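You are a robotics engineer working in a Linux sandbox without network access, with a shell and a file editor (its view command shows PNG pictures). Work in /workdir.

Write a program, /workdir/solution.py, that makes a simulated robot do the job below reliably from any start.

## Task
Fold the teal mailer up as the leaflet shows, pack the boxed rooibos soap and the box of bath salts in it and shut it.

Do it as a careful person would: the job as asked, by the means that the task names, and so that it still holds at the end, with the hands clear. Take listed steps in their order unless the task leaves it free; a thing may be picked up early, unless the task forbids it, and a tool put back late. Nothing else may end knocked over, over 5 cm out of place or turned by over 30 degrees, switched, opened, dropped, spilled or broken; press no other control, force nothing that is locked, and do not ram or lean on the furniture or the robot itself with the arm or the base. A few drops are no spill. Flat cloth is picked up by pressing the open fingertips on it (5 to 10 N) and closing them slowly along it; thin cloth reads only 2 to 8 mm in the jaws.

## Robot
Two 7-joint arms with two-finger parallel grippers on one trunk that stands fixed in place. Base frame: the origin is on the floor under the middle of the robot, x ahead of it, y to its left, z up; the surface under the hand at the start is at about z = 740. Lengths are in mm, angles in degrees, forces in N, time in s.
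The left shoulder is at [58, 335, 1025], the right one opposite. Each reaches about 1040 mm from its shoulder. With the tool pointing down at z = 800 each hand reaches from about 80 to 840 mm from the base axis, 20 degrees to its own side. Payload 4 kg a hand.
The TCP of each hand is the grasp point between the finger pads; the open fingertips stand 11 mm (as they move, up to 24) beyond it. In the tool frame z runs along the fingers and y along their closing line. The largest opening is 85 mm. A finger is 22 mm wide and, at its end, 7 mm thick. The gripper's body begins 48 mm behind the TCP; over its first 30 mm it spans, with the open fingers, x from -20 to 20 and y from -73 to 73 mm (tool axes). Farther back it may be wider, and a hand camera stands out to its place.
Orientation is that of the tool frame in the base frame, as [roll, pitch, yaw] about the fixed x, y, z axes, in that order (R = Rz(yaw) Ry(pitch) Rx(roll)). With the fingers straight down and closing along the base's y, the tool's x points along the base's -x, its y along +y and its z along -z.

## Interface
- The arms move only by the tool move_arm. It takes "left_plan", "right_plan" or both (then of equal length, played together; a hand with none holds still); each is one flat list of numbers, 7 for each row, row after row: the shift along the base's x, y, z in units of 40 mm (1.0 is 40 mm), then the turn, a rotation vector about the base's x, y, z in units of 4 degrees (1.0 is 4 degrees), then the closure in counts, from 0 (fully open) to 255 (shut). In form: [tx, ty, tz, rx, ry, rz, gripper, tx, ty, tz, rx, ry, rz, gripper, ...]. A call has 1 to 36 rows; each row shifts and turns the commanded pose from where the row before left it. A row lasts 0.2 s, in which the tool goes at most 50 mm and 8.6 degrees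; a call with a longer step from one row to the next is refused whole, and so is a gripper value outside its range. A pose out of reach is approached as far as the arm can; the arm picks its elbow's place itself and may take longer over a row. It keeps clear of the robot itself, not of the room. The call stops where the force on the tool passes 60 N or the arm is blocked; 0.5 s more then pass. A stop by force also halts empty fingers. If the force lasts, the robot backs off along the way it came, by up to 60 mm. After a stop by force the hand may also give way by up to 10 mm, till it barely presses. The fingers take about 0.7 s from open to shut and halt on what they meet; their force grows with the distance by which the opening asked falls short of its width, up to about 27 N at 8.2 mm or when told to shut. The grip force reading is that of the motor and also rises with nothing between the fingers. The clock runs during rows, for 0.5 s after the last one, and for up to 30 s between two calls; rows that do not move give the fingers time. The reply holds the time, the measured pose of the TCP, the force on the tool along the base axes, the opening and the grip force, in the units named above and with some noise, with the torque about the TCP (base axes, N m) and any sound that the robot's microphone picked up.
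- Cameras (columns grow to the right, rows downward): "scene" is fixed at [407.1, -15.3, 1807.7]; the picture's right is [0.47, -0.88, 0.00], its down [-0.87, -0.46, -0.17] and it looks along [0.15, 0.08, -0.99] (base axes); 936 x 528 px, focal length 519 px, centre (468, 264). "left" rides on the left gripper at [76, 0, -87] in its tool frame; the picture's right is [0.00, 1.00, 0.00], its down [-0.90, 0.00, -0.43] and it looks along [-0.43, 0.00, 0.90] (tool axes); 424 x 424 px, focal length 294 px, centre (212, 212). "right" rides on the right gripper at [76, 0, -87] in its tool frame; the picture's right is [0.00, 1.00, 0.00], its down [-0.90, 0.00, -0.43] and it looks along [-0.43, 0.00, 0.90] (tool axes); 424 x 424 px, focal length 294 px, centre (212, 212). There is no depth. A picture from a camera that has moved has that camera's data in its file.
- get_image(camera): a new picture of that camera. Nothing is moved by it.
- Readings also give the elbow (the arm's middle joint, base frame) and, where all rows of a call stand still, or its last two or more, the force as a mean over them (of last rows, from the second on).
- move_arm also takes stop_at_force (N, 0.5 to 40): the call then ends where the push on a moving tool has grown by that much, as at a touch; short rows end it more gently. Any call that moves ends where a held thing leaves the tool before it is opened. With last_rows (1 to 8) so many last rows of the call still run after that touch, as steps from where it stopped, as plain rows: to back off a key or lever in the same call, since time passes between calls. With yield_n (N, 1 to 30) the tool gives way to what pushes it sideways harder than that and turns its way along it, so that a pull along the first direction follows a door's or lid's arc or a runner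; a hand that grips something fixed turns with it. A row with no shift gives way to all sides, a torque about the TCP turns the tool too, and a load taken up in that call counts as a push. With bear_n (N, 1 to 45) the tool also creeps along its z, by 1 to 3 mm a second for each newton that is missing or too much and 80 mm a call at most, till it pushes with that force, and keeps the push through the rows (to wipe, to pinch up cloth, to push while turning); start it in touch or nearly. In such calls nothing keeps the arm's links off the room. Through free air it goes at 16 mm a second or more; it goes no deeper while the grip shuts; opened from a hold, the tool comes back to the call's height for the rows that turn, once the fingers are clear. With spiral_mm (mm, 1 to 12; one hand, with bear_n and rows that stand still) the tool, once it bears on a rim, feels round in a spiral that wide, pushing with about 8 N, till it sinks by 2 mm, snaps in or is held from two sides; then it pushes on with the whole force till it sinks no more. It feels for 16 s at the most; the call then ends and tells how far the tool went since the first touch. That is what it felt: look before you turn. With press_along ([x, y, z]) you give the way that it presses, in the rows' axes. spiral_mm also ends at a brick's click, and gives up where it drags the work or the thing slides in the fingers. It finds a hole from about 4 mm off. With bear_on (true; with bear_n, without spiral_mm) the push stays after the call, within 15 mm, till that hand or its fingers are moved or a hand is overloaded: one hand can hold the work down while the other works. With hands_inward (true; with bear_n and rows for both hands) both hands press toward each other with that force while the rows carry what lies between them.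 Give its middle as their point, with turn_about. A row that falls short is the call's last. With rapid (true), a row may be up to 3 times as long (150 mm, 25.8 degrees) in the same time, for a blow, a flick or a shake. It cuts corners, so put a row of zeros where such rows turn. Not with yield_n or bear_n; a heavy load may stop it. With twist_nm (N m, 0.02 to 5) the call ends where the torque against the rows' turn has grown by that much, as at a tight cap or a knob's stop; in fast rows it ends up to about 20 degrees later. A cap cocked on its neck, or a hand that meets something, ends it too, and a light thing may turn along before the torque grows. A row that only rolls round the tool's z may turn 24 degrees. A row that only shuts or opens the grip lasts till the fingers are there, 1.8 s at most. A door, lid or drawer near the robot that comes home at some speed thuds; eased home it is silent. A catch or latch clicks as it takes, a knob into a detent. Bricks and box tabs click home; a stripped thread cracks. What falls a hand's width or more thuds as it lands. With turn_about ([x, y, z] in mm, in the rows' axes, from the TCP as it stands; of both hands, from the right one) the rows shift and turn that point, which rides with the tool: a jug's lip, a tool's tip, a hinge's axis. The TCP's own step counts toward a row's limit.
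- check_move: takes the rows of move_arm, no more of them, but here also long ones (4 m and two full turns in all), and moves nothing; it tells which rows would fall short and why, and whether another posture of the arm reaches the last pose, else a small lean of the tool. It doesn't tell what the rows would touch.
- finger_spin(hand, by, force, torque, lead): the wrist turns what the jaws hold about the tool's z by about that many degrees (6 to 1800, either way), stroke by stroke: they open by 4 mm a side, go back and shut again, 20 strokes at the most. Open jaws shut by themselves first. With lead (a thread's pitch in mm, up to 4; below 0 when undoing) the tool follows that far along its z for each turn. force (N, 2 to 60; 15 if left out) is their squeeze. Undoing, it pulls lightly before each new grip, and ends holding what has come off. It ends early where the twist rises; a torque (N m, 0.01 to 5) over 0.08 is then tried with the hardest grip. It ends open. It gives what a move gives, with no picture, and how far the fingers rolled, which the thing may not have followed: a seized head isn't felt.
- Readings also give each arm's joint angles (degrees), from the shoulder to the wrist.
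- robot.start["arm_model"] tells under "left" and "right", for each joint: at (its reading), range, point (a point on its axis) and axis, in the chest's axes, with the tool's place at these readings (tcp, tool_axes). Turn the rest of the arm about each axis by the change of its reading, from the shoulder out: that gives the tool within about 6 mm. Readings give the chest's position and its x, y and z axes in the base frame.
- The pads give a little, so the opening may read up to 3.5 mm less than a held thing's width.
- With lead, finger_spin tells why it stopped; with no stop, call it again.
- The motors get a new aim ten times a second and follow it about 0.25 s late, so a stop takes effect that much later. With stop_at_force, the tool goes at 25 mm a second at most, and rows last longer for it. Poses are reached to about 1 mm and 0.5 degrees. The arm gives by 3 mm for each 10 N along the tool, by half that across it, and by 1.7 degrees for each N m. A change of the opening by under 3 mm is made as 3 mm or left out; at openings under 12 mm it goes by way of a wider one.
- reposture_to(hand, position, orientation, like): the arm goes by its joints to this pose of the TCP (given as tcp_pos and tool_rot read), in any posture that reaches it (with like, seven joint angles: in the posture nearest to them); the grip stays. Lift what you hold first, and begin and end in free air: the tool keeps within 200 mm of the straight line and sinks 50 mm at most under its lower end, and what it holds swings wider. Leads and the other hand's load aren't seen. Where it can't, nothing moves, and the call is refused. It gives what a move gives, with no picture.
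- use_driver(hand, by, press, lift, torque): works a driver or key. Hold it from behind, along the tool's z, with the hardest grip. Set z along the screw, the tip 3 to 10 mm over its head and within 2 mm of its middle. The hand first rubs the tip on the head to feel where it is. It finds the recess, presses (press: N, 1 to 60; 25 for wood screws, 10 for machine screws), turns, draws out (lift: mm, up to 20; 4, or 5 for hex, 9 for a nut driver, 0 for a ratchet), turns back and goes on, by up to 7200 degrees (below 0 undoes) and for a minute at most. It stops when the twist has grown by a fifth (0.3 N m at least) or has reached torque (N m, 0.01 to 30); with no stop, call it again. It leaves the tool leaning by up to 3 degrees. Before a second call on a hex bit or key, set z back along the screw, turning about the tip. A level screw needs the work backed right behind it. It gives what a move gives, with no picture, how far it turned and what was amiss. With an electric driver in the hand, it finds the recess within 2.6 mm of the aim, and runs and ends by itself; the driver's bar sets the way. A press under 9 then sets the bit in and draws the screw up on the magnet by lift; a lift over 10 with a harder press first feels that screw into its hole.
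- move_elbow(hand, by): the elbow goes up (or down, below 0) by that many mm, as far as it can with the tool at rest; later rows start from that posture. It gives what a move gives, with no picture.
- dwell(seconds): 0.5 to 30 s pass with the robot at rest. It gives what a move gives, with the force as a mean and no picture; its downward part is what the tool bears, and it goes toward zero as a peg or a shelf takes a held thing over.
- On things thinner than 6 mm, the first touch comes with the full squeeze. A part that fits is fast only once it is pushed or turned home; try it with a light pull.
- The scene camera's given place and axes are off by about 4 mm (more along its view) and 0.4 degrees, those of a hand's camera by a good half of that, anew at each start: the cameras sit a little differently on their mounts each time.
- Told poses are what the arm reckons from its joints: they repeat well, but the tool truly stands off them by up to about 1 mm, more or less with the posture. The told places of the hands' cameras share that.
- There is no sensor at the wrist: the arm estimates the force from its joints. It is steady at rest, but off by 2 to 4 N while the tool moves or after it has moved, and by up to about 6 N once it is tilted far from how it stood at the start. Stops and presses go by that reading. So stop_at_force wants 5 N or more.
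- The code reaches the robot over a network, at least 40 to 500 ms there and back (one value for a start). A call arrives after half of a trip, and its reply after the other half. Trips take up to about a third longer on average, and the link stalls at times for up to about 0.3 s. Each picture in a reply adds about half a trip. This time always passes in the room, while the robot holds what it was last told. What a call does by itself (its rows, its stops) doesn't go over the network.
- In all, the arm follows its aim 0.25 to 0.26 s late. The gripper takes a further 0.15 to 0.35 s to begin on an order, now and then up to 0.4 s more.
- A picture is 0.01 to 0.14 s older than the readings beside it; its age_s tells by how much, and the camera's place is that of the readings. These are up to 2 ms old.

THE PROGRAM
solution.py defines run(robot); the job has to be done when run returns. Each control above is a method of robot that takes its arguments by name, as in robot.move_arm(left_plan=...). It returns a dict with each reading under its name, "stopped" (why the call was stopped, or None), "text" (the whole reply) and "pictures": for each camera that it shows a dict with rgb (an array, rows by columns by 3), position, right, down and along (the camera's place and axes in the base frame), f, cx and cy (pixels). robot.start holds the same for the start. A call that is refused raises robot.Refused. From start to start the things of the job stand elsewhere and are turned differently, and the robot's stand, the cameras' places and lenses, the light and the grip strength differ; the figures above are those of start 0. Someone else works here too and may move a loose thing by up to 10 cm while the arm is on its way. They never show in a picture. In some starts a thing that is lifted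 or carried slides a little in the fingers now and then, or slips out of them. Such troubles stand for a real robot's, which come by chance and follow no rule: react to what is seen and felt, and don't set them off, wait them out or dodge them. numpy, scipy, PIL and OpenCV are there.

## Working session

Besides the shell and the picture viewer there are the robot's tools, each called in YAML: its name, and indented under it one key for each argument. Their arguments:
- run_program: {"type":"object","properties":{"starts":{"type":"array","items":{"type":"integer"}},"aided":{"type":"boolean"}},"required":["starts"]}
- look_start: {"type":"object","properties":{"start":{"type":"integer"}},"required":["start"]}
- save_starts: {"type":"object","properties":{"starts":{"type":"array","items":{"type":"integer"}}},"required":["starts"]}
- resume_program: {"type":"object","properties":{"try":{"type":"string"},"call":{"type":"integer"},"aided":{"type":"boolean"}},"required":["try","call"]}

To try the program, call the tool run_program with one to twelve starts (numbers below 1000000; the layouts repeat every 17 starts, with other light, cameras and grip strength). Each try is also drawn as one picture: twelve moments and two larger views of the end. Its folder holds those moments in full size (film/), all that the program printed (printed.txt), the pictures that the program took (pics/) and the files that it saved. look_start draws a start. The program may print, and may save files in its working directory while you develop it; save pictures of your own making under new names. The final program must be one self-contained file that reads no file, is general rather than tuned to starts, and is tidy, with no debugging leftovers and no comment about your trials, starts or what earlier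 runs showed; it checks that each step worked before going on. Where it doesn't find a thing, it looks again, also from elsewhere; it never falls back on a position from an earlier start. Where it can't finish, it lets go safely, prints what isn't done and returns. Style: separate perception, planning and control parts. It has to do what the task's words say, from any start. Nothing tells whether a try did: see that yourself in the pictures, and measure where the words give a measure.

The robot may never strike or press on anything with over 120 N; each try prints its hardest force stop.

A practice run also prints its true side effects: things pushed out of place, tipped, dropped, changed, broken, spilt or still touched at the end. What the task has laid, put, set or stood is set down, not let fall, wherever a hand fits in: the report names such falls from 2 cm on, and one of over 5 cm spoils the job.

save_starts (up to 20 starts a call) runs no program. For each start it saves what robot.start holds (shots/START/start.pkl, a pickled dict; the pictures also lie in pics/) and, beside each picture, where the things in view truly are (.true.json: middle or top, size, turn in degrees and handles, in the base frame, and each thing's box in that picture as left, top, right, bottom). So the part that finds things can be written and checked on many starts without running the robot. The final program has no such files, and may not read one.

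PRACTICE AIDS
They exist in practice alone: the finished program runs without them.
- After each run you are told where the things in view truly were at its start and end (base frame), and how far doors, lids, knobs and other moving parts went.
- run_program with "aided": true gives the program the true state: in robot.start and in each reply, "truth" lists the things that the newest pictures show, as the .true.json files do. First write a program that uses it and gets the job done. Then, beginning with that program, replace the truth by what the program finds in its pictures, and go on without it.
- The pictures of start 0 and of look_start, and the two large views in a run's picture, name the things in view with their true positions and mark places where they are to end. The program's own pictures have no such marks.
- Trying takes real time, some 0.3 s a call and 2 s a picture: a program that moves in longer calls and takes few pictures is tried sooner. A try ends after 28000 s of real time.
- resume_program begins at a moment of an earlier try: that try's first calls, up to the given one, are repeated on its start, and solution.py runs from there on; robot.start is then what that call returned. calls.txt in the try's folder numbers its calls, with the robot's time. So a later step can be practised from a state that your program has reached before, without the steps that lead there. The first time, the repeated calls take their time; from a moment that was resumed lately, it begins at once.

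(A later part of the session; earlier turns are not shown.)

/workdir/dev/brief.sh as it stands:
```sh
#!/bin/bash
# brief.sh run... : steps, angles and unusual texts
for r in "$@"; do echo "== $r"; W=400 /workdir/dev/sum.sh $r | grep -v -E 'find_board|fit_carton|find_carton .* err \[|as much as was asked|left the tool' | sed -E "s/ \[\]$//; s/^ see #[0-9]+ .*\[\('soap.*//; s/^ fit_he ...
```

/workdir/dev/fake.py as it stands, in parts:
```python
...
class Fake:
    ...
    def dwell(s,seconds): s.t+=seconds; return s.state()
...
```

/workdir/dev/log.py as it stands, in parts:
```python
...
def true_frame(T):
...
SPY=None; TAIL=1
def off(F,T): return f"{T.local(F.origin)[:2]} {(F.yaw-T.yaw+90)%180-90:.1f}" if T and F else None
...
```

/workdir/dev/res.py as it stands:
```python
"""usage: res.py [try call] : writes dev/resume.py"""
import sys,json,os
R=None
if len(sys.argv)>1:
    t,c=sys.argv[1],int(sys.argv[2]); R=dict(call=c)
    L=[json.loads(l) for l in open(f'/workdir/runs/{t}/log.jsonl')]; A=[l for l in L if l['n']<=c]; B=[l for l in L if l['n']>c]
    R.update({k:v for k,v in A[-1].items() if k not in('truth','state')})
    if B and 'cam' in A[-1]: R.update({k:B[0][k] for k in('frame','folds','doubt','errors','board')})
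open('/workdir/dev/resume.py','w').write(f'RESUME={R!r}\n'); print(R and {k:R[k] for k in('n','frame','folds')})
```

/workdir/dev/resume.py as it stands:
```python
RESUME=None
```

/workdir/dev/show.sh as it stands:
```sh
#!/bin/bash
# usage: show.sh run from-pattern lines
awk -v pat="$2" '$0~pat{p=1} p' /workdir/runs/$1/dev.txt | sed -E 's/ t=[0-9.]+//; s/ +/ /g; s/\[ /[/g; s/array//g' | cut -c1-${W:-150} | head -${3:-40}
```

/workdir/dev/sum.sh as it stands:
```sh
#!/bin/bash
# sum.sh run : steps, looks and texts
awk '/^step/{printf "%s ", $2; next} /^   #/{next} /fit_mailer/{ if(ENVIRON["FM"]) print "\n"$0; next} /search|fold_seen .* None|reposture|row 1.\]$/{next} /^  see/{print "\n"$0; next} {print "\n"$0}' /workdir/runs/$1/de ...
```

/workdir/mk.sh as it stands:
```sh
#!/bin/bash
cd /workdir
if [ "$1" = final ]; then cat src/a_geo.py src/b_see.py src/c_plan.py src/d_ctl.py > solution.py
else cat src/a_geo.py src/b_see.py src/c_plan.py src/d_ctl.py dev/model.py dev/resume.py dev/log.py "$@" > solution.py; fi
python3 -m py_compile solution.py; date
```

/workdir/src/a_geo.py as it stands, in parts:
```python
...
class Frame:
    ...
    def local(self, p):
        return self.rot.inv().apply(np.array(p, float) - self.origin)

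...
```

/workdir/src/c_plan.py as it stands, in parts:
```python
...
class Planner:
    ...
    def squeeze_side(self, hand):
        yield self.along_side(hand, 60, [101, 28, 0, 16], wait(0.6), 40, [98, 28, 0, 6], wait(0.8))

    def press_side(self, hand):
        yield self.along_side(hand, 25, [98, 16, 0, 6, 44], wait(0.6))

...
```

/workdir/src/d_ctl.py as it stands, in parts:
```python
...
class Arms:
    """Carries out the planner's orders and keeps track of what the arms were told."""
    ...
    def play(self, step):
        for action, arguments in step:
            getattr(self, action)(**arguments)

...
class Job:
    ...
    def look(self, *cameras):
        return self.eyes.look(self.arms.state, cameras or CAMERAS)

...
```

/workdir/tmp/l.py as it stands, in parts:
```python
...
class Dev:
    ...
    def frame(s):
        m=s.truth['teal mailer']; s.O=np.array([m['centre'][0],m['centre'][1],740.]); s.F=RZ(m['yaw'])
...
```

run_program:
  starts: [183,181]
  aided: true

```text
start 183: the program ran to its end; ended at 423 s after 176 calls; force stops 0; side effects: none; picture: runs/080_start183/film.png
truly, at the start (base frame, mm): teal mailer middle [504.0, 238.0, 741.0], turned -123.0 degrees; boxed rooibos soap middle [488.0, -211.0, 757.0], turned 2.0 degrees; teal mailer inside top [508.0, 236.0, 743.0], turned -123.0 degrees; box of bath salts middle [484.0, -119.0, 757.0], turned 2.0 degrees; teal mailer front wall middle [429.0, 287.0, 741.0], turned to 0.0 degrees (shut 90.0, open 0.0); teal mailer back wall middle [580.0, 189.0, 741.0], turned to -0.0 degrees (shut 90.0, open 0.0); teal mailer right outer wall middle [433.0, 129.0, 741.0], turned to -0.0 degrees (shut 90.0, open 0.0); teal mailer right front ear middle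 [363.0, 185.0, 741.0], turned to -0.0 degrees (shut 90.0, open 0.0); teal mailer left outer wall middle [575.0, 347.0, 741.0], turned to -0.0 degrees (shut 90.0, open 0.0); teal mailer left front ear middle [496.0, 388.0, 741.0], turned to -0.0 degrees (shut 90.0, open 0.0); teal mailer right back ear middle [513.0, 88.0, 741.0], turned to 0.0 degrees (shut 90.0, open 0.0); teal mailer right wall top middle [414.0, 100.0, 741.0], turned to 0.0 degrees (shut 90.0, open 0.0); teal mailer left back ear middle [645.0, 291.0, 741.0], turned to 0.0 degrees (shut 90.0, open 0.0); teal mailer left wall top middle [594.0, 376.0, 741.0], turned to 0.0 degrees (shut 90.0, open 0.0); teal mailer right inner wall middle [396.0, 71.0, 741.0], turned to 0.0 degrees (shut 90.0, open 0.0); teal mailer lid middle [655.0, 140.0, 741.0], turned to -0.0 degrees (shut 90.0, open 0.0)
truly, at the end (base frame, mm): teal mailer right wall top middle [555.0, 36.0, 805.0], turned to 87.6 degrees (shut 90.0, open 0.0); teal mailer right outer wall middle [555.0, 33.0, 773.0], turned to 89.6 degrees (shut 90.0, open 0.0); teal mailer left wall top middle [554.0, 227.0, 804.0], turned to 92.1 degrees (shut 90.0, open 0.0); teal mailer right lid wing middle [555.0, 46.0, 781.0], turned to 92.8 degrees (shut 90.0, open 0.0); teal mailer left outer wall middle [554.0, 230.0, 773.0], turned to 89.6 degrees (shut 90.0, open 0.0); teal mailer left inner wall middle [554.0, 223.0, 773.0], turned to 87.2 degrees (shut 90.0, open 0.0); teal mailer back wall middle [613.0, 132.0, 773.0], turned to 91.2 degrees (shut 90.0, open 0.0); toiletries board middle [486.0, -165.0, 744.0], turned 2.0 degrees; teal mailer lid middle [555.0, 132.0, 804.0], turned to 89.3 degrees (shut 90.0, open 0.0); teal mailer tuck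 flap middle [498.0, 131.0, 775.0], turned to 90.4 degrees (shut 90.0, open 0.0); teal mailer front wall middle [495.0, 131.0, 773.0], turned to 89.1 degrees (shut 90.0, open 0.0); mailer leaflet middle [977.0, 202.0, 873.0], turned -74.0 degrees
truly, parts that move: teal mailer front wall turns from 90 (shut) to 0 (open) degrees: 0 at the start, 0 to 136.9 on the way, 89.1 at the end; teal mailer back wall turns from 90 (shut) to 0 (open) degrees: -0 at the start, -0 to 135.2 on the way, 91.2 at the end; teal mailer right outer wall turns from 90 (shut) to 0 (open) degrees: -0 at the start, -0.1 to 90.6 on the way, 89.6 at the end; teal mailer right front ear turns from 90 (shut) to 0 (open) degrees: -0 at the start, -3.6 to 147.6 on the way, 89.5 at the end; teal mailer left outer wall turns from 90 (shut) to 0 (open) degrees: -0 at the start, -0.2 to 90.5 on the way, 89.6 at the end; teal mailer left front ear turns from 90 (shut) to 0 (open) degrees: -0 at the start, -3.6 to 145.4 on the way, 89.5 at the end; teal mailer right back ear turns from 90 (shut) to 0 (open) degrees: 0 at the start, -1.3 to 146 on the way, 89.5 at the end; teal mailer right wall top turns from 90 (shut) to 0 (open) degrees: 0 at the start, -1.3 to 89.9 on the way, 87.6 at the end
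The mailer is folded, packed and shut.

start 181: the program ran to its end; ended at 526 s after 210 calls; force stops 0; side effects: none; picture: runs/080_start181/film.png
truly, at the start (base frame, mm): teal mailer middle [554.0, 217.0, 741.0], turned -129.0 degrees; boxed rooibos soap middle [490.0, -116.0, 757.0], turned -168.0 degrees; teal mailer inside top [557.0, 214.0, 743.0], turned -129.0 degrees; box of bath salts middle [508.0, -206.0, 757.0], turned -168.0 degrees; teal mailer front wall middle [483.0, 273.0, 741.0], turned to 0.0 degrees (shut 90.0, open 0.0); toiletries board middle [499.0, -161.0, 744.0], turned -168.0 degrees; teal mailer right front ear middle [408.0, 178.0, 741.0], turned to -0.0 degrees (shut 90.0, open 0.0); teal mailer right outer wall middle [473.0, 115.0, 741.0], turned to -0.0 degrees (shut 90.0, open 0.0); teal mailer right wall top middle [451.0, 88.0, 741.0], turned to 0.0 degrees (shut 90.0, open 0.0); teal mailer back wall middle [625.0, 160.0, 741.0], turned to -0.0 degrees (shut 90.0, open 0.0); teal mailer left front ear middle [560.0, 367.0, 741.0], turned to -0.0 degrees (shut 90.0, open 0.0); teal mailer left outer wall middle [635.0, 318.0, 741.0], turned to -0.0 degrees (shut 90.0, open 0.0); teal mailer right back ear middle [548.0, 66.0, 741.0], turned to 0.0 degrees (shut 90.0, open 0.0); teal mailer right inner wall middle [429.0, 61.0, 741.0], turned to 0.0 degrees (shut 90.0, open 0.0); teal mailer left wall top middle [657.0, 345.0, 741.0], turned to 0.0 degrees (shut 90.0, open 0.0); teal mailer left back ear middle [699.0, 256.0, 741.0], turned to 0.0 degrees (shut 90.0, open 0.0)
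truly, at the end (base frame, mm): teal mailer right wall top middle [555.0, 33.0, 805.0], turned to 87.4 degrees (shut 90.0, open 0.0); teal mailer left wall top middle [557.0, 224.0, 805.0], turned to 89.0 degrees (shut 90.0, open 0.0); teal mailer right outer wall middle [555.0, 30.0, 773.0], turned to 89.6 degrees (shut 90.0, open 0.0); teal mailer right lid wing middle [555.0, 41.0, 781.0], turned to 90.1 degrees (shut 90.0, open 0.0); teal mailer right inner wall middle [555.0, 37.0, 774.0], turned to 91.9 degrees (shut 90.0, open 0.0); teal mailer left outer wall middle [557.0, 227.0, 773.0], turned to 89.6 degrees (shut 90.0, open 0.0); teal mailer left inner wall middle [557.0, 220.0, 774.0], turned to 90.3 degrees (shut 90.0, open 0.0); toiletries board middle [499.0, -161.0, 744.0], turned -168.0 degrees; teal mailer back wall middle [614.0, 128.0, 773.0], turned to 91.1 degrees (shut 90.0, open 0.0); teal mailer lid middle [556.0, 128.0, 804.0], turned to 89.1 degrees (shut 90.0, open 0.0); teal mailer tuck flap middle [499.0, 129.0, 776.0], turned to 90.5 degrees (shut 90.0, open 0.0); teal mailer front wall middle [496.0, 129.0, 773.0], turned to 89.2 degrees (shut 90.0, open 0.0); mailer leaflet middle [972.0, 121.0, 873.0], turned -102.0 degrees
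truly, parts that move: teal mailer front wall turns from 90 (shut) to 0 (open) degrees: 0 at the start, 0 to 137.2 on the way, 89.2 at the end; teal mailer right front ear turns from 90 (shut) to 0 (open) degrees: -0 at the start, -4 to 146.6 on the way, 89.5 at the end; teal mailer right outer wall turns from 90 (shut) to 0 (open) degrees: -0 at the start, -0.1 to 90.5 on the way, 89.6 at the end; teal mailer right wall top turns from 90 (shut) to 0 (open) degrees: 0 at the start, -1.5 to 89.2 on the way, 87.4 at the end; teal mailer back wall turns from 90 (shut) to 0 (open) degrees: -0 at the start, -0 to 135.1 on the way, 91.1 at the end; teal mailer left front ear turns from 90 (shut) to 0 (open) degrees: -0 at the start, -4 to 146.9 on the way, 89.5 at the end; teal mailer left outer wall turns from 90 (shut) to 0 (open) degrees: -0 at the start, -0.3 to 90.5 on the way, 89.6 at the end; teal mailer right back ear turns from 90 (shut) to 0 (open) degrees: 0 at the start, -1.2 to 146.7 on the way, 89.5 at the end
The mailer is folded, packed and shut.
```

```bash
cd /workdir && dev/brief.sh $(ls runs | grep ^080)
```

```text
== 080_start181
unwind unwind hover #4 drag #10 front_wall #19 fw=78 #22 fw=78 raise_lid back_wall #35 bw=73 fw=78 ear ear #41 bw=66 fw=72 lbe=85 lfe=84 swap ear ear #51 bw=65 fw=72 lbe=84 lfe=84 rbe=84 rfe=84 crease_side pinch_side raise_side #61 bw=65 fw=72 lbe=84 lfe=84 rbe=84 rfe=84 riw=40 row=42 clamp_ears roll_side squeeze_side press_side squeeze_side press_side squeeze_side press_side squeeze_side press_side off_side #79 fw=79 lbe=84 lfe=80 rfe=84 riw=73 row=52 rwt=36 clamp_ears roll_side squeeze_side press_side squeeze_side press_side squeeze_side press_side squeeze_side press_side off_side #97 fw=78 lbe=83 lfe=76 rfe=84 riw=73 row=52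 rwt=38 clamp_ears roll_side squeeze_side press_side CLICK leave_side slide #112 bw=88 fw=88 lbe=83 lfe=76 lid=-5 pinch_front leave_front hold crease_side pinch_side raise_side #129 bw=88 fw=87 lfe=84 liw=41 low=43 lid=-5 riw=92 row=90 rwt=88 roll_side squeeze_side press_side CLICK leave_side clear_hands look_down over_carton feel_down grasp held [-0.4 -0.4 0.6] 1.00 [0.8, -0.6, -1.6] bring over_mailer held [0.4 -0.5 -0.1] 1.00 [0.7, -0.1, -1.4] lower back_out leave_mailer look_down over_carton feel_down grasp held [0.6 -1.3 0.1] 1.00 [0.3, -0.6, -0.7] bring over_mailer held [-0.2 -0.3 -0.6] 1.00 [0.6, 0.4, -1.7] lower back_out leave_mailer pinch_front leave_front turn_to_tuck pinch_tuck bend_tuck wing pinch_tuck pass_tuck wing shut_lid #210 bw=91 fw=89 liw=90 low=90 lwt=89 lid=89 riw=92 rlw=90 row=90 rwt=87 tf=90 The mailer is folded, packed and shut. 
== 080_start183
unwind unwind hover #4 drag #10 front_wall #19 fw=78 #22 fw=78 raise_lid back_wall #35 bw=73 fw=78 ear ear #41 bw=67 fw=72 lbe=85 lfe=83 swap ear ear #51 bw=68 fw=72 lbe=85 lfe=83 rbe=82 rfe=83 crease_side pinch_side raise_side #61 bw=68 fw=72 lbe=85 lfe=83 rbe=82 rfe=83 riw=40 row=41 clamp_ears roll_side squeeze_side press_side CLICK leave_side slide #78 bw=88 fw=88 lbe=84 lfe=81 lid=-5 pinch_front leave_front hold crease_side pinch_side raise_side #95 bw=88 fw=88 lbe=85 lfe=84 liw=42 low=42 lid=-5 row=90 roll_side squeeze_side press_side CLICK leave_side clear_hands look_down over_carton feel_down grasp held [0. -1.2 0.9] 1.00 [0.9, -0.8, -1.1] bring over_mailer held [0.7 -0.8 0.4] 1.00 [1.2, -0.6, -0.3] lower back_out leave_mailer look_down find_carton salts None err None 0.1s look_down over_carton feel_down grasp held [-2. -3.2 0.1] 1.00 [-2.5, -0.8, -0.4] bring over_mailer held [-3. -2.3 -2.8] 0.78 [-3.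 , -0.4, -0.9] lower back_out leave_mailer pinch_front leave_front turn_to_tuck pinch_tuck bend_tuck wing pinch_tuck pass_tuck wing shut_lid #176 bw=91 fw=89 liw=87 low=90 lwt=92 lid=89 rlw=93 row=90 rwt=88 tf=90 The mailer is folded, packed and shut. 
```

```bash
cd /workdir && W=170 dev/show.sh 080_start181 clamp_ears 75
```

```text
step clamp_ears #61
 #62 l [-97.3 -1.1 68.4] e [1.7 -1. -0.7] F [0.9 -0.6 -0.7] w 68.4 [29 37 39 108 -32 46 -63]
 #63 l [-98. -1.1 49.6] e [1. 0.9 4.7] F [0. -0.5 9.1] w 16.4 [29 38 38 109 -33 44 -62]
step roll_side #63
 #64 r [106. 7.3 72.1] e [-0.8 0.6 1.3] F [2.6 1.5 0.9] w 80.4 [0 66 -52 123 -8 -44 19]
 #65 r [78.4 19. 61.6] e [-0.1 0.2 1.1] F [1. -1.4 -1.3] w 45.2 [28 51 -34 113 -46 -41 21]
 #66 r [89.6 27.2 38.3] e [-3.2 1.9 10.1] F [0.1 0.6 12.1] w 17.2 [45 55 -28 94 -91 -55 51]
 #67 l [-98.1 -0.5 57.6] e [1. -0.5 -0.5] F [1.5 -0.3 0.1] w 16.4 [29 38 38 108 -32 45 -63]
step squeeze_side #67
 #68 r [94.3 26.3 30.5] e [-0.6 1.2 2.6] F [1.3 -1.8 2.2] w 10.8 [45 56 -28 94 -91 -55 52]
step press_side #68
 #69 r [94.7 25.4 19.4] e [-6. 6.9 34.7] F [5.6 -0.2 48.3] w 9.6 [45 57 -26 95 -88 -54 48]
step squeeze_side #69
 #70 r [95.1 25.4 28.1] e [-0. 0.4 0.2] F [0.6 0. 0.1] w 9.6 [45 56 -27 94 -92 -54 52]
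step press_side #70
 #71 r [94.8 24.5 19.9] e [-5.9 6.1 35.2] F [4.4 -0.4 46.1] w 9.6 [45 57 -27 95 -88 -54 48]
step squeeze_side #71
 #72 r [95. 24.8 29.1] e [-0.1 -0.2 1.2] F [-0.6 0.6 -0.6] w 9.6 [45 56 -28 94 -92 -55 52]
step press_side #72
 #73 r [95.6 24.2 20.3] e [-5.2 5.7 35.5] F [5.2 -2.5 46.1] w 9.6 [46 57 -26 95 -88 -54 47]
step squeeze_side #73
 #74 r [96.2 24.5 29.8] e [1.1 -0.5 1.9] F [0.8 0. -1.6] w 9.6 [45 56 -27 94 -92 -54 53]
step press_side #74
 #75 r [95.7 23.3 19.6] e [-4.9 4.8 34.9] F [3.6 -0.3 45.1] w 9.6 [45 56 -27 95 -88 -54 48]
step off_side #75
 #76 r [159.8 17.6 135.1] e [0.8 -0.2 1.7] F [0.7 -0.2 0.2] w 85.2 [30 36 -28 116 -74 -34 41]
 see #79 fw=79 lbe=84 lfe=80 rfe=84 riw=73 row=52 rwt=36 []
 fit_mailer ['s', 'l', 'r'] was [-5.6 -11.5] -3.8 now [0.5 -0.3] -0.2 share 0.91 moved [5.4 11.6] 3.6 0.7s
step clamp_ears #79
 #80 l [-97.9 -0.8 68.5] e [1.2 -0.8 -0.7] F [0.1 0.5 -0.5] w 68.8 [30 38 39 107 -32 47 -68]
 #81 l [-97.7 -1.5 49.5] e [1.5 0.5 4.8] F [0.5 0.1 11.3] w 15.6 [30 39 38 108 -34 44 -66]
step roll_side #81
 #82 r [107.9 5.6 73.2] e [1.1 -1.1 2.4] F [2. 0.6 -1.3] w 80.4 [-8 72 -60 120 -13 -38 35]
 #83 r [80.1 17.7 62. ] e [1.4 -0.7 1.3] F [2. -0.3 -1.1] w 47.6 [18 55 -43 112 -44 -41 31]
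 #84 r [92.9 23.9 29.7] e [-0. -1.1 1.7] F [-0.4 -1.2 1.5] w 16.0 [40 56 -32 95 -86 -54 54]
 #85 l [-97.8 -1.2 56.9] e [1.3 -1.3 -1.1] F [0.2 -0.5 -0.9] w 15.6 [30 38 39 108 -33 46 -67]
step squeeze_side #85
 #86 r [96.2 23.9 29.2] e [1.2 -1.1 1.3] F [-0. 1.1 -0.6] w 9.2 [40 56 -32 96 -86 -54 54]
step press_side #86
 #87 r [95.6 24. 20.4] e [-4.8 5.9 35.9] F [3.6 -1.4 46.5] w 9.6 [41 57 -30 97 -82 -54 48]
step squeeze_side #87
 #88 r [95.9 23.8 29.4] e [0.9 -1.2 1.5] F [-0.7 0. 0.5] w 9.6 [40 56 -32 95 -86 -54 54]
step press_side #88
 #89 r [97.6 22.9 19.5] e [-2.8 5.1 35.3] F [4.8 -2.8 46.4] w 9.6 [40 57 -31 97 -83 -54 50]
step squeeze_side #89
 #90 r [96.5 23.2 29.5] e [1.3 -1.8 1.6] F [0.8 -1. -1.4] w 9.6 [40 56 -31 95 -86 -54 54]
step press_side #90
 #91 r [97.2 22.6 19.5] e [-3.2 4.8 35.2] F [5. -2. 46.3] w 9.6 [40 57 -31 96 -83 -54 50]
step squeeze_side #91
 #92 r [97.1 23.8 29.7] e [2. -1.3 1.8] F [0.9 1.4 -1.6] w 9.6 [40 56 -31 96 -86 -54 54]
step press_side #92
 #93 r [97.4 22.5 19.9] e [-2.9 4.6 35.6] F [5.1 -3.2 48. ] w 9.6 [40 57 -31 97 -82 -54 49]
step off_side #93
 #94 r [161.1 16.5 135.8] e [2. -1.4 2.3] F [-0.2 -1.2 -1.2] w 85.2 [18 40 -40 115 -70 -37 48]
 see #97 fw=78 lbe=83 lfe=76 rfe=84 riw=73 row=52 rwt=38 []
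 fit_mailer ['s', 'l', 'r'] was [-3.5 -9.3] -3.9 now [-0.1 -0.5] -0.6 share 0.90 moved [2.8 9. ] 3.3 0.7s
step clamp_ears #97
 #98 l [-97.9 -1.4 68.4] e [1. -1.4 -0.8] F [0.8 0.2 -0.7] w 68.8 [31 39 40 106 -33 47 -70]
 #99 l [-98.2 -1.9 47.7] e [1. 0.1 2.9] F [0.1 -0.8 8.5] w 16.4 [30 40 39 108 -35 45 -69]
step roll_side #99
 #100 r [108.9 4.4 72.7] e [2.1 -2.4 2. ] F [3.4 0.4 -0.4] w 80.4 [-12 76 -64 116 -19 -30 48]
 #101 r [80.9 16. 61.9] e [2.2 -2.7 1.3] F [0.9 -0.7 -2.3] w 46.8 [10 60 -53 111 -46 -44 44]
 #102 r [94.8 22.5 30.1] e [1.8 -2.6 2.1] F [-1.4 2.3 1. ] w 15.6 [32 60 -43 96 -78 -60 57]
 #103 l [-97.6 -0.6 57.5] e [1.4 -0.6 -0.5] F [-0.5 -0.1 -1.1] w 15.2 [31 39 40 107 -34 47 -70]
step squeeze_side #103
 #104 r [97.6 23.2 29.2] e [2.5 -1.9 1.2] F [1.5 1.8 -1.2] w 9.2 [31 60 -43 96 -78 -60 57]
step press_side #104
 #105 r [96.6 22.6 17.8] e [-3.5 4.9 33.8] F [2.4 -0.8 44.2] w 9.6 [32 62 -42 97 -75 -60 54]
 TXT 105 ['heard: click, click']
step leave_side #105
 #106 r [96.4 22.7 31.3] e [2. -2.3 1.3] F [1.6 0.8 -0.7] w 24.8 [31 60 -43 96 -78 -60 57]
step slide #106
 #107 l [-138.8 -21. 99.2] e [1.2 -1. -0.8] F [-0.4 -0.2 -0.2] w 0.0 [29 32 43 109 -29 50 -68]
 #107 r [96.4 22.6 33.1] e [1.5 -2.5 1.3] F [1.4 1.4 -1.5] w 9.6 [31 60 -43 96 -78 -60 58]
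 #108 l [-279.1 -4.1 129. ] e [0.9 -1. -1.1] F [-0.4 -1.3 -0.5] w 85.2 [15 38 40 93 -28 60 -57]
```

```bash
cd /workdir && W=170 dev/show.sh 080_start183 clamp_ears 22; grep -n 'fit_mailer' runs/080_start181/dev.txt | cut -c1-170 | head -14;  grep -n 'fit_mailer' runs/080_start183/dev.txt | cut -c1-170 | head -12
```

```text
step clamp_ears #61
 #62 l [-99. -0.3 68.3] e [0.1 -0.3 -1. ] F [0.4 -0.3 0.3] w 69.3 [32 39 43 108 -35 47 -61]
 #63 l [-99.4 -0.5 48.3] e [-0.7 1.2 3.5] F [0.3 -0.2 10.1] w 13.9 [31 39 41 110 -37 44 -59]
step roll_side #63
 #64 r [108.5 7.4 72.7] e [1.7 0.7 1.9] F [3.3 -2.1 -0.2] w 80.5 [1 63 -47 124 -3 -45 11]
 #65 r [79. 18.9 63.2] e [0.5 0.3 2.7] F [0.5 -3.4 2.6] w 45.5 [32 48 -27 115 -42 -37 14]
 #66 r [93.4 25. 37.2] e [0.6 -0.1 9.2] F [2.4 -7.1 12.4] w 13.5 [50 52 -18 96 -96 -47 52]
 #67 l [-99.4 -0.9 51. ] e [-0.4 -1. -7. ] F [1.3 -0.4 1.6] w 13.5 [32 39 42 109 -36 45 -60]
 TXT 67 ['stopped in row 2 (right hand): the held thing left the tool; the commanded pose is now the measured one']
 #68 l [-99.2 0.1 58.5] e [-0.2 0. 0.4] F [0.4 -1.1 0.5] w 16.8 [32 38 42 109 -36 46 -60]
 #68 r [92.8 24.6 28.2] e [-0.2 -0.4 0.2] F [0. -3.2 2.3] w 17.2 [51 53 -18 95 -95 -48 51]
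step squeeze_side #68
 #69 r [95.2 24.7 28.2] e [0.1 -0.4 0.2] F [0.4 -3.5 1. ] w 9.2 [51 53 -18 96 -95 -48 51]
step press_side #69
 #70 r [94.7 25.4 17.6] e [-5.7 7. 32.3] F [3.6 -2.8 46.3] w 9.6 [51 54 -16 96 -92 -46 46]
 TXT 70 ['heard: click, click']
step leave_side #70
 #71 r [94.7 24.8 29.6] e [0.2 -0.2 -0.4] F [0.2 -3.2 0.1] w 24.8 [50 53 -17 96 -96 -47 51]
step slide #71
 #72 l [-139.8 -19.8 100.1] e [0.2 0.1 0.1] F [1.3 0.1 0.1] w 0.0 [30 32 46 110 -30 50 -58]
 #72 r [94.6 24.9 31.2] e [-0.4 -0.2 -0.6] F [-0.5 -3.3 0.7] w 9.6 [50 53 -18 96 -96 -47 52]
 #73 l [-279.6 -2.6 130. ] e [0.4 0.4 -0.1] F [2.1 -1.2 0.3] w 85.1 [18 39 44 93 -30 60 -54]
6:   fit_mailer ['s', 'r', 'l'] was [ 0.  -2.3] -0.3 now [-0.3  0.2] 0.2 share 1.00 moved [-0.3  2.5] 0.5 0.3s
12:   fit_mailer ['s', 'l', 'r'] was [ 0.  -2.3] -0.4 now [ 0.6 -2.5] 0.1 share 0.99 moved [ 0.5 -0.2] 0.5 0.3s
22:   fit_mailer ['s', 'l', 'r'] was [ 0.9 -1.8] 0.1 now [-0.3 -2.3] 0.0 share 0.99 moved [-1.2 -0.5] -0.1 0.3s
23:   fit_mailer ['s', 'l', 'r'] was [-0.5 -1.8] 0.1 now [-0.5 -2.1] 0.0 share 0.99 moved [ 0.1 -0.2] -0.1 0.3s
40:   fit_mailer ['s', 'r'] was [-0.5  0.2] -0.1 now [-0.3 -2.2] -0.1 share 1.00 moved [ 0.1 -2.4] -0.0 0.2s
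42:   fit_mailer ['s', 'l', 'r'] was [-0.5  0.2] -0.1 now [-0.3  0.2] -0.1 share 1.00 moved [ 0.1 -0. ] -0.1 0.3s
63:   fit_mailer ['s', 'l'] was [-0.2  0.4] -0.3 now [ 0.1 -0.3] -0.1 share 0.99 moved [ 0.3 -0.7] 0.2 0.2s
73:   fit_mailer ['s', 'l'] was [-0.2  0.3] -0.3 now [0.4 0. ] -0.0 share 1.00 moved [ 0.7 -0.3] 0.2 0.2s
90:   fit_mailer ['s', 'r'] was [-0.2  0.2] -0.2 now [0.2 0.2] -0.1 share 0.98 moved [0.4 0. ] 0.1 0.3s
106:   fit_mailer ['s', 'r'] was [-1.  -0.1] -0.4 now [-0.   0.5] -0.1 share 0.97 moved [0.9 0.6] 0.2 0.4s
134:   fit_mailer ['s', 'l', 'r'] was [ -5.6 -11.5] -3.8 now [ 0.5 -0.3] -0.2 share 0.91 moved [ 5.4 11.6] 3.6 0.7s
162:   fit_mailer ['s', 'l', 'r'] was [-3.5 -9.3] -3.9 now [-0.1 -0.5] -0.6 share 0.90 moved [2.8 9. ] 3.3 0.7s
186:   fit_mailer ['s', 'l', 'r'] was [-2.8 -5. ] 0.0 now [1.8 3.6] 0.5 share 0.98 moved [4.6 8.6] 0.5 0.8s
214:   fit_mailer ['s', 'l'] was [ 1.4 -0.4] -0.1 now [1.8 3.9] 0.3 share 0.94 moved [0.4 4.4] 0.4 0.5s
6:   fit_mailer ['s', 'r', 'l'] was [-2.   3.1] 0.1 now [-1.4  1.4] 0.0 share 1.00 moved [ 0.7 -1.7] -0.1 0.3s
12:   fit_mailer ['s', 'l', 'r'] was [3.5 1.9] 0.1 now [-0.6 -1.5] -0.0 share 0.98 moved [-4.1 -3.4] -0.1 0.3s
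22:   fit_mailer ['s', 'l', 'r'] was [-1.9 -0.3] 0.2 now [-1.  -0.7] 0.0 share 0.99 moved [ 0.9 -0.4] -0.2 0.2s
23:   fit_mailer ['s', 'l', 'r'] was [ 0.  -0.3] 0.2 now [-0.4 -0.5] 0.0 share 0.99 moved [-0.4 -0.2] -0.1 0.2s
40:   fit_mailer ['s', 'r'] was [-0.4 -0.3] -0.1 now [-0.7 -0.7] -0.3 share 0.99 moved [-0.3 -0.5] -0.1 0.2s
42:   fit_mailer ['s', 'l', 'r'] was [-0.4 -0.3] -0.1 now [-0.7 -0.2] -0.3 share 0.99 moved [-0.3  0. ] -0.2 0.3s
63:   fit_mailer ['s', 'l'] was [0.1 0.4] -0.6 now [ 0.3 -0. ] -0.0 share 0.99 moved [ 0.3 -0.4] 0.5 0.2s
73:   fit_mailer ['s', 'l'] was [0.1 0.4] -0.5 now [0.4 0.5] -0.0 share 1.00 moved [0.3 0.1] 0.5 0.2s
90:   fit_mailer ['s', 'r'] was [-0.4  0. ] -0.6 now [-0.   0.2] -0.1 share 0.99 moved [0.4 0.2] 0.5 0.3s
106:   fit_mailer ['s', 'r'] was [-1.2 -0.4] -0.7 now [-0.5 -0.5] -0.3 share 0.95 moved [ 0.6 -0. ] 0.4 0.4s
135:   fit_mailer ['s', 'l', 'r'] was [ 0.2 -5. ] -0.4 now [0.5 5.5] 0.4 share 0.96 moved [ 0.2 10.4] 0.8 0.7s
163:   fit_mailer ['s', 'l'] was [ 1.4 -0.3] 0.0 now [2.  1.6] -0.2 share 0.84 moved [0.6 1.9] -0.2 0.5s
```

```bash
cd /workdir && cat > dev/x9.py <<'E'
def custom(job, stages):
    def t():
        A=job.arms; P=job.plan
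        def see(*c):
            v=job.look(*c); T=SPY.truth
            print('      true',off(true_frame(T),P.frame))
            for n,t in sorted(T.items()):
                if n.startswith('teal') and ('right' in n or 'front wall' in n or 'back wall' in n or n=='teal mailer'): print('        ',n[12:],P.frame.local(t['centre']),t.get('now'),t.get('tilt'))
        see('scene','left','right')
        job.play(P.squeeze_side('right')); see('scene','left','right')
        job.play(P.press_side('right')); see('scene','left','right')
    return [('t',t)]
Arms.let_go=lambda s:None
E
python3 dev/res.py 080_start181 67; ./mk.sh dev/x9.py
```

```text
{'n': 67, 'frame': [490.0911446380992, 207.9958029397178, -90.11763350794574], 'folds': {'front': 73, 'back': 67, 'lid': 0, 'left back ear': 84, 'left front ear': 84, 'right back ear': 84, 'right front ear': 84, 'right inner': 39, 'right outer': 42}}
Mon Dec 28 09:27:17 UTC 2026
```

resume_program:
  try: "080_start181"
  call: 67
  aided: true

```text
start 181: the program ran to its end; ended at 192 s after 11 calls; force stops 0; side effects: gift mailer right side is still touched; gift mailer right roll is still touched; gift mailer right inner is still touched; picture: runs/081_start181/film.png
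truly, at the start (base frame, mm): teal mailer middle [554.0, 217.0, 741.0], turned -129.0 degrees; boxed rooibos soap middle [490.0, -116.0, 757.0], turned -168.0 degrees; teal mailer inside top [557.0, 214.0, 743.0], turned -129.0 degrees; box of bath salts middle [508.0, -206.0, 757.0], turned -168.0 degrees; teal mailer front wall middle [483.0, 273.0, 741.0], turned to 0.0 degrees (shut 90.0, open 0.0); toiletries board middle [499.0, -161.0, 744.0], turned -168.0 degrees; teal mailer right front ear middle [408.0, 178.0, 741.0], turned to -0.0 degrees (shut 90.0, open 0.0); teal mailer right outer wall middle [473.0, 115.0, 741.0], turned to -0.0 degrees (shut 90.0, open 0.0); teal mailer right wall top middle [451.0, 88.0, 741.0], turned to 0.0 degrees (shut 90.0, open 0.0); teal mailer back wall middle [625.0, 160.0, 741.0], turned to -0.0 degrees (shut 90.0, open 0.0); teal mailer left front ear middle [560.0, 367.0, 741.0], turned to -0.0 degrees (shut 90.0, open 0.0); teal mailer left outer wall middle [635.0, 318.0, 741.0], turned to -0.0 degrees (shut 90.0, open 0.0); teal mailer right back ear middle [548.0, 66.0, 741.0], turned to 0.0 degrees (shut 90.0, open 0.0); teal mailer right inner wall middle [429.0, 61.0, 741.0], turned to 0.0 degrees (shut 90.0, open 0.0); teal mailer left wall top middle [657.0, 345.0, 741.0], turned to 0.0 degrees (shut 90.0, open 0.0); teal mailer left back ear middle [699.0, 256.0, 741.0], turned to 0.0 degrees (shut 90.0, open 0.0)
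truly, at the end (base frame, mm): teal mailer middle [496.0, 208.0, 743.0], turned -90.0 degrees; boxed rooibos soap middle [490.0, -116.0, 757.0], turned -168.0 degrees; teal mailer inside top [500.0, 208.0, 745.0], turned -90.0 degrees; box of bath salts middle [508.0, -206.0, 757.0], turned -168.0 degrees; teal mailer right inner wall middle [496.0, 116.0, 773.0], turned to 88.8 degrees (shut 90.0, open 0.0); teal mailer right outer wall middle [496.0, 109.0, 773.0], turned to 89.7 degrees (shut 90.0, open 0.0); teal mailer right wall top middle [496.0, 112.0, 804.0], turned to 91.6 degrees (shut 90.0, open 0.0); teal mailer left front ear middle [463.0, 306.0, 774.0], turned to 82.8 degrees (shut 90.0, open 0.0); teal mailer left back ear middle [529.0, 306.0, 775.0], turned to 83.5 degrees (shut 90.0, open 0.0); teal mailer left lid wing middle [560.0, 317.0, 866.0], turned to 0.0 degrees (shut 90.0, open 0.0); teal mailer left outer wall middle [496.0, 338.0, 745.0], turned to 0.0 degrees (shut 90.0, open 0.0); teal mailer left wall top middle [496.0, 373.0, 746.0], turned to 0.0 degrees (shut 90.0, open 0.0); teal mailer right lid wing middle [560.0, 96.0, 862.0], turned to 0.0 degrees (shut 90.0, open 0.0); teal mailer back wall middle [555.0, 208.0, 775.0], turned to 89.2 degrees (shut 90.0, open 0.0); teal mailer front wall middle [437.0, 208.0, 774.0], turned to 91.0 degrees (shut 90.0, open 0.0); teal mailer left inner wall middle [496.0, 408.0, 746.0], turned to -0.0 degrees (shut 90.0, open 0.0)
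truly, parts that move: teal mailer front wall turns from 90 (shut) to 0 (open) degrees: 0 at the start, 0 to 137.2 on the way, 91 at the end; teal mailer right front ear turns from 90 (shut) to 0 (open) degrees: -0 at the start, -4 to 146.6 on the way, 90.1 at the end; teal mailer right outer wall turns from 90 (shut) to 0 (open) degrees: -0 at the start, -0.1 to 90.5 on the way, 89.7 at the end; teal mailer right wall top turns from 90 (shut) to 0 (open) degrees: 0 at the start, -1.5 to 91.6 on the way, 91.6 at the end; teal mailer back wall turns from 90 (shut) to 0 (open) degrees: -0 at the start, -0 to 135.1 on the way, 89.2 at the end; teal mailer left front ear turns from 90 (shut) to 0 (open) degrees: -0 at the start, -4 to 146.9 on the way, 82.8 at the end; teal mailer left outer wall turns from 90 (shut) to 0 (open) degrees: -0 at the start, -0 to 1.2 on the way, 0 at the end; teal mailer right back ear turns from 90 (shut) to 0 (open) degrees: 0 at the start, -1.2 to 146.7 on the way, 90.1 at the end
The mailer is folded, packed and shut.
```

```bash
cd /workdir && cat runs/081*/dev.txt | cut -c1-200 | tail -60; ls runs/081*/pics runs/081*/film
```

```text
  see #70 bw=90 fw=91 lbe=84 lfe=83 lid=-4 riw=130 row=90 rwt=37 []
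      true [-0.1  3.2] 2.0
          [-0.   2.9  1. ] None 0
         back wall [-2.1 62.9 33. ] 89.5 None
         front wall [  2.1 -55.1  33. ] 91.4 None
         right inner wall [86.   6.1 40. ] 129.5 None
         right lid wing [107.8  71.1 122. ] 0.0 None
         right outer wall [98.   7.1 33. ] 90.4 None
         right wall top [96.   6.1 67. ] 36.7 None
step squeeze_side #70
   #71 t=187.9 r [94.7 26.1 30.6] e [-0.3  1.   2.7] F [ 1.2 -1.4  3.5] w 10.8 [ 45  56 -28  94 -91 -55  52]
  see #74 bw=90 fw=91 lbe=84 lfe=83 lid=-4 riw=124 row=90 rwt=53 []
      true [0.8 4.3] 1.0
          [1.  3.9 2. ] None 0
         back wall [-0.1 63.9 33. ] 89.6 None
         front wall [  2.1 -54.1  33. ] 91.4 None
         right inner wall [92.   6.1 37. ] 124.0 None
         right lid wing [109.9  70.1 122. ] 0.0 None
         right outer wall [99.   6.1 33. ] 90.5 None
         right wall top [95.   6.1 67. ] 53.3 None
step press_side #74
   #75 t=191.3 r [94.8 24.8 17. ] e [-5.9  6.5 32.5] F [ 4.4 -0.7 44.4] w 9.6 [ 45  57 -27  95 -89 -54  48]
  TXT 75 ['heard: click, click']
  see #78 bw=89 fw=91 lbe=84 lfe=83 riw=89 row=90 rwt=92 []
      true [-0.4  5.9] -0.0
          [-0.   5.9  3. ] None 1
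         back wall [-0.1 64.9 35. ] 89.2 None
         front wall [  0.1 -53.1  34. ] 91.0 None
         right inner wall [92.   6.1 33. ] 88.8 None
         right lid wing [111.9  70.1 122. ] 0.0 None
         right outer wall [99.   6.1 33. ] 89.7 None
         right wall top [96.   6.1 64. ] 91.6 None
The mailer is folded, packed and shut.
runs/081_start181/film:
00_0s.png
01_13s.png
02_28s.png
03_53s.png
04_72s.png
05_93s.png
06_109s.png
07_127s.png
08_150s.png
09_183s.png
10_188s.png
11_192s.png

runs/081_start181/pics:
089_scene.json
089_scene.png
090_left.json
090_left.png
091_right.json
091_right.png
093_scene.json
093_scene.png
094_left.json
094_left.png
095_right.json
095_right.png
097_scene.json
097_scene.png
098_left.json
098_left.png
099_right.json
099_right.png
```

```bash
cd /workdir && cat > dev/x9.py <<'E'
def custom(job, stages):
    def t():
        A=job.arms; P=job.plan
        def see(*c):
            v=job.look(*c); T=SPY.truth
            print('      true',off(true_frame(T),P.frame))
            for n,t in sorted(T.items()):
                if n.startswith('teal') and ('right' in n or 'front wall' in n or 'back wall' in n or n=='teal mailer'): print('        ',n[12:],P.frame.local(t['centre']),t.get('now'),t.get('tilt'))
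        see('scene','left','right')
        A.robot.dwell(seconds=4); see('scene')
    return [('t',t)]
Arms.let_go=lambda s:None
E
python3 dev/res.py 080_start181 69; ./mk.sh dev/x9.py
```

```text
{'n': 69, 'frame': [490.0911446380992, 207.9958029397178, -90.11763350794574], 'folds': {'front': 73, 'back': 67, 'lid': 0, 'left back ear': 84, 'left front ear': 84, 'right back ear': 84, 'right front ear': 84, 'right inner': 39, 'right outer': 42}}
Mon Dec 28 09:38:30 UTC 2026
```

resume_program:
  try: "080_start181"
  call: 69
  aided: true

```text
start 181: the program ran to its end; ended at 195 s after 5 calls; force stops 0; side effects: gift mailer right side is still touched; gift mailer right roll is still touched; gift mailer right inner is still touched; picture: runs/082_start181/film.png
truly, at the start (base frame, mm): teal mailer middle [554.0, 217.0, 741.0], turned -129.0 degrees; boxed rooibos soap middle [490.0, -116.0, 757.0], turned -168.0 degrees; teal mailer inside top [557.0, 214.0, 743.0], turned -129.0 degrees; box of bath salts middle [508.0, -206.0, 757.0], turned -168.0 degrees; teal mailer front wall middle [483.0, 273.0, 741.0], turned to 0.0 degrees (shut 90.0, open 0.0); toiletries board middle [499.0, -161.0, 744.0], turned -168.0 degrees; teal mailer right front ear middle [408.0, 178.0, 741.0], turned to -0.0 degrees (shut 90.0, open 0.0); teal mailer right outer wall middle [473.0, 115.0, 741.0], turned to -0.0 degrees (shut 90.0, open 0.0); teal mailer right wall top middle [451.0, 88.0, 741.0], turned to 0.0 degrees (shut 90.0, open 0.0); teal mailer back wall middle [625.0, 160.0, 741.0], turned to -0.0 degrees (shut 90.0, open 0.0); teal mailer left front ear middle [560.0, 367.0, 741.0], turned to -0.0 degrees (shut 90.0, open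 0.0); teal mailer left outer wall middle [635.0, 318.0, 741.0], turned to -0.0 degrees (shut 90.0, open 0.0); teal mailer right back ear middle [548.0, 66.0, 741.0], turned to 0.0 degrees (shut 90.0, open 0.0); teal mailer right inner wall middle [429.0, 61.0, 741.0], turned to 0.0 degrees (shut 90.0, open 0.0); teal mailer left wall top middle [657.0, 345.0, 741.0], turned to 0.0 degrees (shut 90.0, open 0.0); teal mailer left back ear middle [699.0, 256.0, 741.0], turned to 0.0 degrees (shut 90.0, open 0.0)
truly, at the end (base frame, mm): teal mailer middle [494.0, 209.0, 743.0], turned -89.0 degrees; boxed rooibos soap middle [490.0, -116.0, 757.0], turned -168.0 degrees; teal mailer inside top [498.0, 209.0, 745.0], turned -89.0 degrees; box of bath salts middle [508.0, -206.0, 757.0], turned -168.0 degrees; teal mailer right inner wall middle [495.0, 117.0, 773.0], turned to 87.7 degrees (shut 90.0, open 0.0); teal mailer right outer wall middle [495.0, 110.0, 773.0], turned to 89.7 degrees (shut 90.0, open 0.0); teal mailer right wall top middle [495.0, 113.0, 804.0], turned to 92.8 degrees (shut 90.0, open 0.0); teal mailer left front ear middle [460.0, 306.0, 775.0], turned to 82.7 degrees (shut 90.0, open 0.0); teal mailer left back ear middle [526.0, 307.0, 775.0], turned to 83.5 degrees (shut 90.0, open 0.0); teal mailer left lid wing middle [556.0, 318.0, 866.0], turned to 0.0 degrees (shut 90.0, open 0.0); teal mailer left outer wall middle [492.0, 339.0, 745.0], turned to -0.4 degrees (shut 90.0, open 0.0); teal mailer left wall top middle [492.0, 374.0, 746.0], turned to -0.0 degrees (shut 90.0, open 0.0); teal mailer right lid wing middle [560.0, 98.0, 862.0], turned to 0.0 degrees (shut 90.0, open 0.0); teal mailer back wall middle [553.0, 209.0, 775.0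], turned to 89.3 degrees (shut 90.0, open 0.0); teal mailer front wall middle [436.0, 208.0, 774.0], turned to 91.1 degrees (shut 90.0, open 0.0); teal mailer lid middle [558.0, 208.0, 863.0], turned to -3.4 degrees (shut 90.0, open 0.0)
truly, parts that move: teal mailer front wall turns from 90 (shut) to 0 (open) degrees: 0 at the start, 0 to 91.4 on the way, 91.1 at the end; teal mailer right front ear turns from 90 (shut) to 0 (open) degrees: -0 at the start, -0 to -0 on the way, -0 at the end; teal mailer right outer wall turns from 90 (shut) to 0 (open) degrees: -0 at the start, -0 to 90.5 on the way, 89.7 at the end; teal mailer right wall top turns from 90 (shut) to 0 (open) degrees: 0 at the start, 0 to 92.8 on the way, 92.8 at the end; teal mailer back wall turns from 90 (shut) to 0 (open) degrees: -0 at the start, -0 to 89.6 on the way, 89.3 at the end; teal mailer left front ear turns from 90 (shut) to 0 (open) degrees: -0 at the start, -0 to 83 on the way, 82.7 at the end; teal mailer left outer wall turns from 90 (shut) to 0 (open) degrees: -0 at the start, -0.4 to 0.1 on the way, -0.4 at the end; teal mailer right back ear turns from 90 (shut) to 0 (open) degrees: 0 at the start, 0 to 0 on the way, 0 at the end
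The mailer is folded, packed and shut.
```

```bash
cd /workdir && cat runs/082*/dev.txt | cut -c1-200 | tail -60; ls runs/082*/pics
```

```text
  see #72 bw=90 fw=91 lbe=84 lfe=83 riw=110 row=90 rwt=70 []
      true [-0.2  4.9] 0.1
          [-0.   4.9  3. ] None 1
         back wall [-0.1 64.9 34. ] 89.5 None
         front wall [  0.1 -53.1  34. ] 91.3 None
         right inner wall [92.   5.1 36. ] 109.8 None
         right lid wing [111.9  69.1 122. ] 0.0 None
         right outer wall [98.   5.1 33. ] 89.9 None
         right wall top [96.   5.1 66. ] 70.3 None
  see #73 bw=89 fw=91 lbe=84 lfe=83 lid=-3 riw=88 row=90 rwt=93 []
      true [-1.   3.9] 0.8
          [-1.   3.9  3. ] None 1
         back wall [-1.1 62.9 35. ] 89.3 None
         front wall [  0.1 -54.1  34. ] 91.1 None
         right inner wall [91.   5.1 33. ] 87.7 None
         right lid wing [109.9  70.1 122. ] 0.0 None
         right outer wall [98.   5.1 33. ] 89.7 None
         right wall top [95.   5.1 64. ] 92.7 None
The mailer is folded, packed and shut.
092_scene.json
092_scene.png
093_left.json
093_left.png
094_right.json
094_right.png
096_scene.json
096_scene.png
```

```bash
cd /workdir && cat > dev/x9.py <<'E'
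def custom(job, stages):
    def t():
        A=job.arms; P=job.plan
        time.sleep(8)
        job.play(P.press_side('right')); job.look('scene')
        job.play(P.press_side('right')); job.look('scene')
    return [('t',t)]
Arms.let_go=lambda s:None
E
./mk.sh dev/x9.py
```

```text
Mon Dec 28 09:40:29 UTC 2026
```

resume_program:
  try: "080_start181"
  call: 69
  aided: true

```text
start 181: the program ran to its end; ended at 201 s after 4 calls; force stops 0; side effects: gift mailer right side is still touched; gift mailer right roll is still touched; gift mailer right inner is still touched; picture: runs/083_start181/film.png
truly, at the start (base frame, mm): teal mailer middle [554.0, 217.0, 741.0], turned -129.0 degrees; boxed rooibos soap middle [490.0, -116.0, 757.0], turned -168.0 degrees; teal mailer inside top [557.0, 214.0, 743.0], turned -129.0 degrees; box of bath salts middle [508.0, -206.0, 757.0], turned -168.0 degrees; teal mailer front wall middle [483.0, 273.0, 741.0], turned to 0.0 degrees (shut 90.0, open 0.0); toiletries board middle [499.0, -161.0, 744.0], turned -168.0 degrees; teal mailer right front ear middle [408.0, 178.0, 741.0], turned to -0.0 degrees (shut 90.0, open 0.0); teal mailer right outer wall middle [473.0, 115.0, 741.0], turned to -0.0 degrees (shut 90.0, open 0.0); teal mailer right wall top middle [451.0, 88.0, 741.0], turned to 0.0 degrees (shut 90.0, open 0.0); teal mailer back wall middle [625.0, 160.0, 741.0], turned to -0.0 degrees (shut 90.0, open 0.0); teal mailer left front ear middle [560.0, 367.0, 741.0], turned to -0.0 degrees (shut 90.0, open 0.0); teal mailer left outer wall middle [635.0, 318.0, 741.0], turned to -0.0 degrees (shut 90.0, open 0.0); teal mailer right back ear middle [548.0, 66.0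, 741.0], turned to 0.0 degrees (shut 90.0, open 0.0); teal mailer right inner wall middle [429.0, 61.0, 741.0], turned to 0.0 degrees (shut 90.0, open 0.0); teal mailer left wall top middle [657.0, 345.0, 741.0], turned to 0.0 degrees (shut 90.0, open 0.0); teal mailer left back ear middle [699.0, 256.0, 741.0], turned to 0.0 degrees (shut 90.0, open 0.0)
truly, at the end (base frame, mm): teal mailer middle [493.0, 210.0, 743.0], turned -89.0 degrees; boxed rooibos soap middle [490.0, -116.0, 757.0], turned -168.0 degrees; teal mailer inside top [497.0, 210.0, 745.0], turned -89.0 degrees; box of bath salts middle [508.0, -206.0, 757.0], turned -168.0 degrees; teal mailer right inner wall middle [495.0, 118.0, 773.0], turned to 85.6 degrees (shut 90.0, open 0.0); teal mailer right outer wall middle [495.0, 111.0, 773.0], turned to 89.6 degrees (shut 90.0, open 0.0); teal mailer right wall top middle [495.0, 114.0, 804.0], turned to 94.9 degrees (shut 90.0, open 0.0); teal mailer left front ear middle [459.0, 307.0, 775.0], turned to 82.7 degrees (shut 90.0, open 0.0); teal mailer left back ear middle [524.0, 308.0, 776.0], turned to 83.5 degrees (shut 90.0, open 0.0); teal mailer left lid wing middle [555.0, 319.0, 867.0], turned to 0.0 degrees (shut 90.0, open 0.0); teal mailer left outer wall middle [490.0, 340.0, 746.0], turned to -0.4 degrees (shut 90.0, open 0.0); teal mailer left wall top middle [490.0, 375.0, 746.0], turned to -0.0 degrees (shut 90.0, open 0.0); teal mailer right lid wing middle [559.0, 99.0, 862.0], turned to 0.0 degrees (shut 90.0, open 0.0); teal mailer back wall middle [552.0, 211.0, 775.0], turned to 89.3 degrees (shut 90.0, open 0.0); teal mailer front wall middle [435.0, 208.0, 775.0], turned to 91.0 degrees (shut 90.0, open 0.0); teal mailer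 lid middle [557.0, 209.0, 864.0], turned to -3.4 degrees (shut 90.0, open 0.0)
truly, parts that move: teal mailer front wall turns from 90 (shut) to 0 (open) degrees: 0 at the start, 0 to 91.4 on the way, 91 at the end; teal mailer right front ear turns from 90 (shut) to 0 (open) degrees: -0 at the start, -0 to -0 on the way, -0 at the end; teal mailer right outer wall turns from 90 (shut) to 0 (open) degrees: -0 at the start, -0 to 90.5 on the way, 89.6 at the end; teal mailer right wall top turns from 90 (shut) to 0 (open) degrees: 0 at the start, 0 to 94.9 on the way, 94.9 at the end; teal mailer back wall turns from 90 (shut) to 0 (open) degrees: -0 at the start, -0 to 89.6 on the way, 89.3 at the end; teal mailer left front ear turns from 90 (shut) to 0 (open) degrees: -0 at the start, -0 to 83 on the way, 82.7 at the end; teal mailer left outer wall turns from 90 (shut) to 0 (open) degrees: -0 at the start, -0.4 to 0.1 on the way, -0.4 at the end; teal mailer right back ear turns from 90 (shut) to 0 (open) degrees: 0 at the start, 0 to 0 on the way, 0 at the end
The mailer is folded, packed and shut.
```

```bash
cd /workdir && cat runs/083*/dev.txt | cut -c1-200 | tail -20
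```

```text
step press_side #69
   #70 t=199.7 r [92.9 23.7 15.5] e [-7.5  6.1 31.2] F [ 1.5  1.1 42.7] w 9.6 [ 44  57 -27  95 -89 -52  50]
  TXT 70 ['heard: click, click']
  see #71 bw=89 fw=91 lbe=84 lfe=83 lid=-3 riw=86 row=90 rwt=95 []
step press_side #71
   #72 t=201.3 r [92.6 23.6 15.4] e [-8.   5.9 31.2] F [-0.   3.6 42.7] w 9.6 [ 44  57 -27  95 -89 -52  50]
  see #73 bw=89 fw=91 lbe=84 lfe=83 lid=-3 riw=86 row=90 rwt=95 []
The mailer is folded, packed and shut.
```

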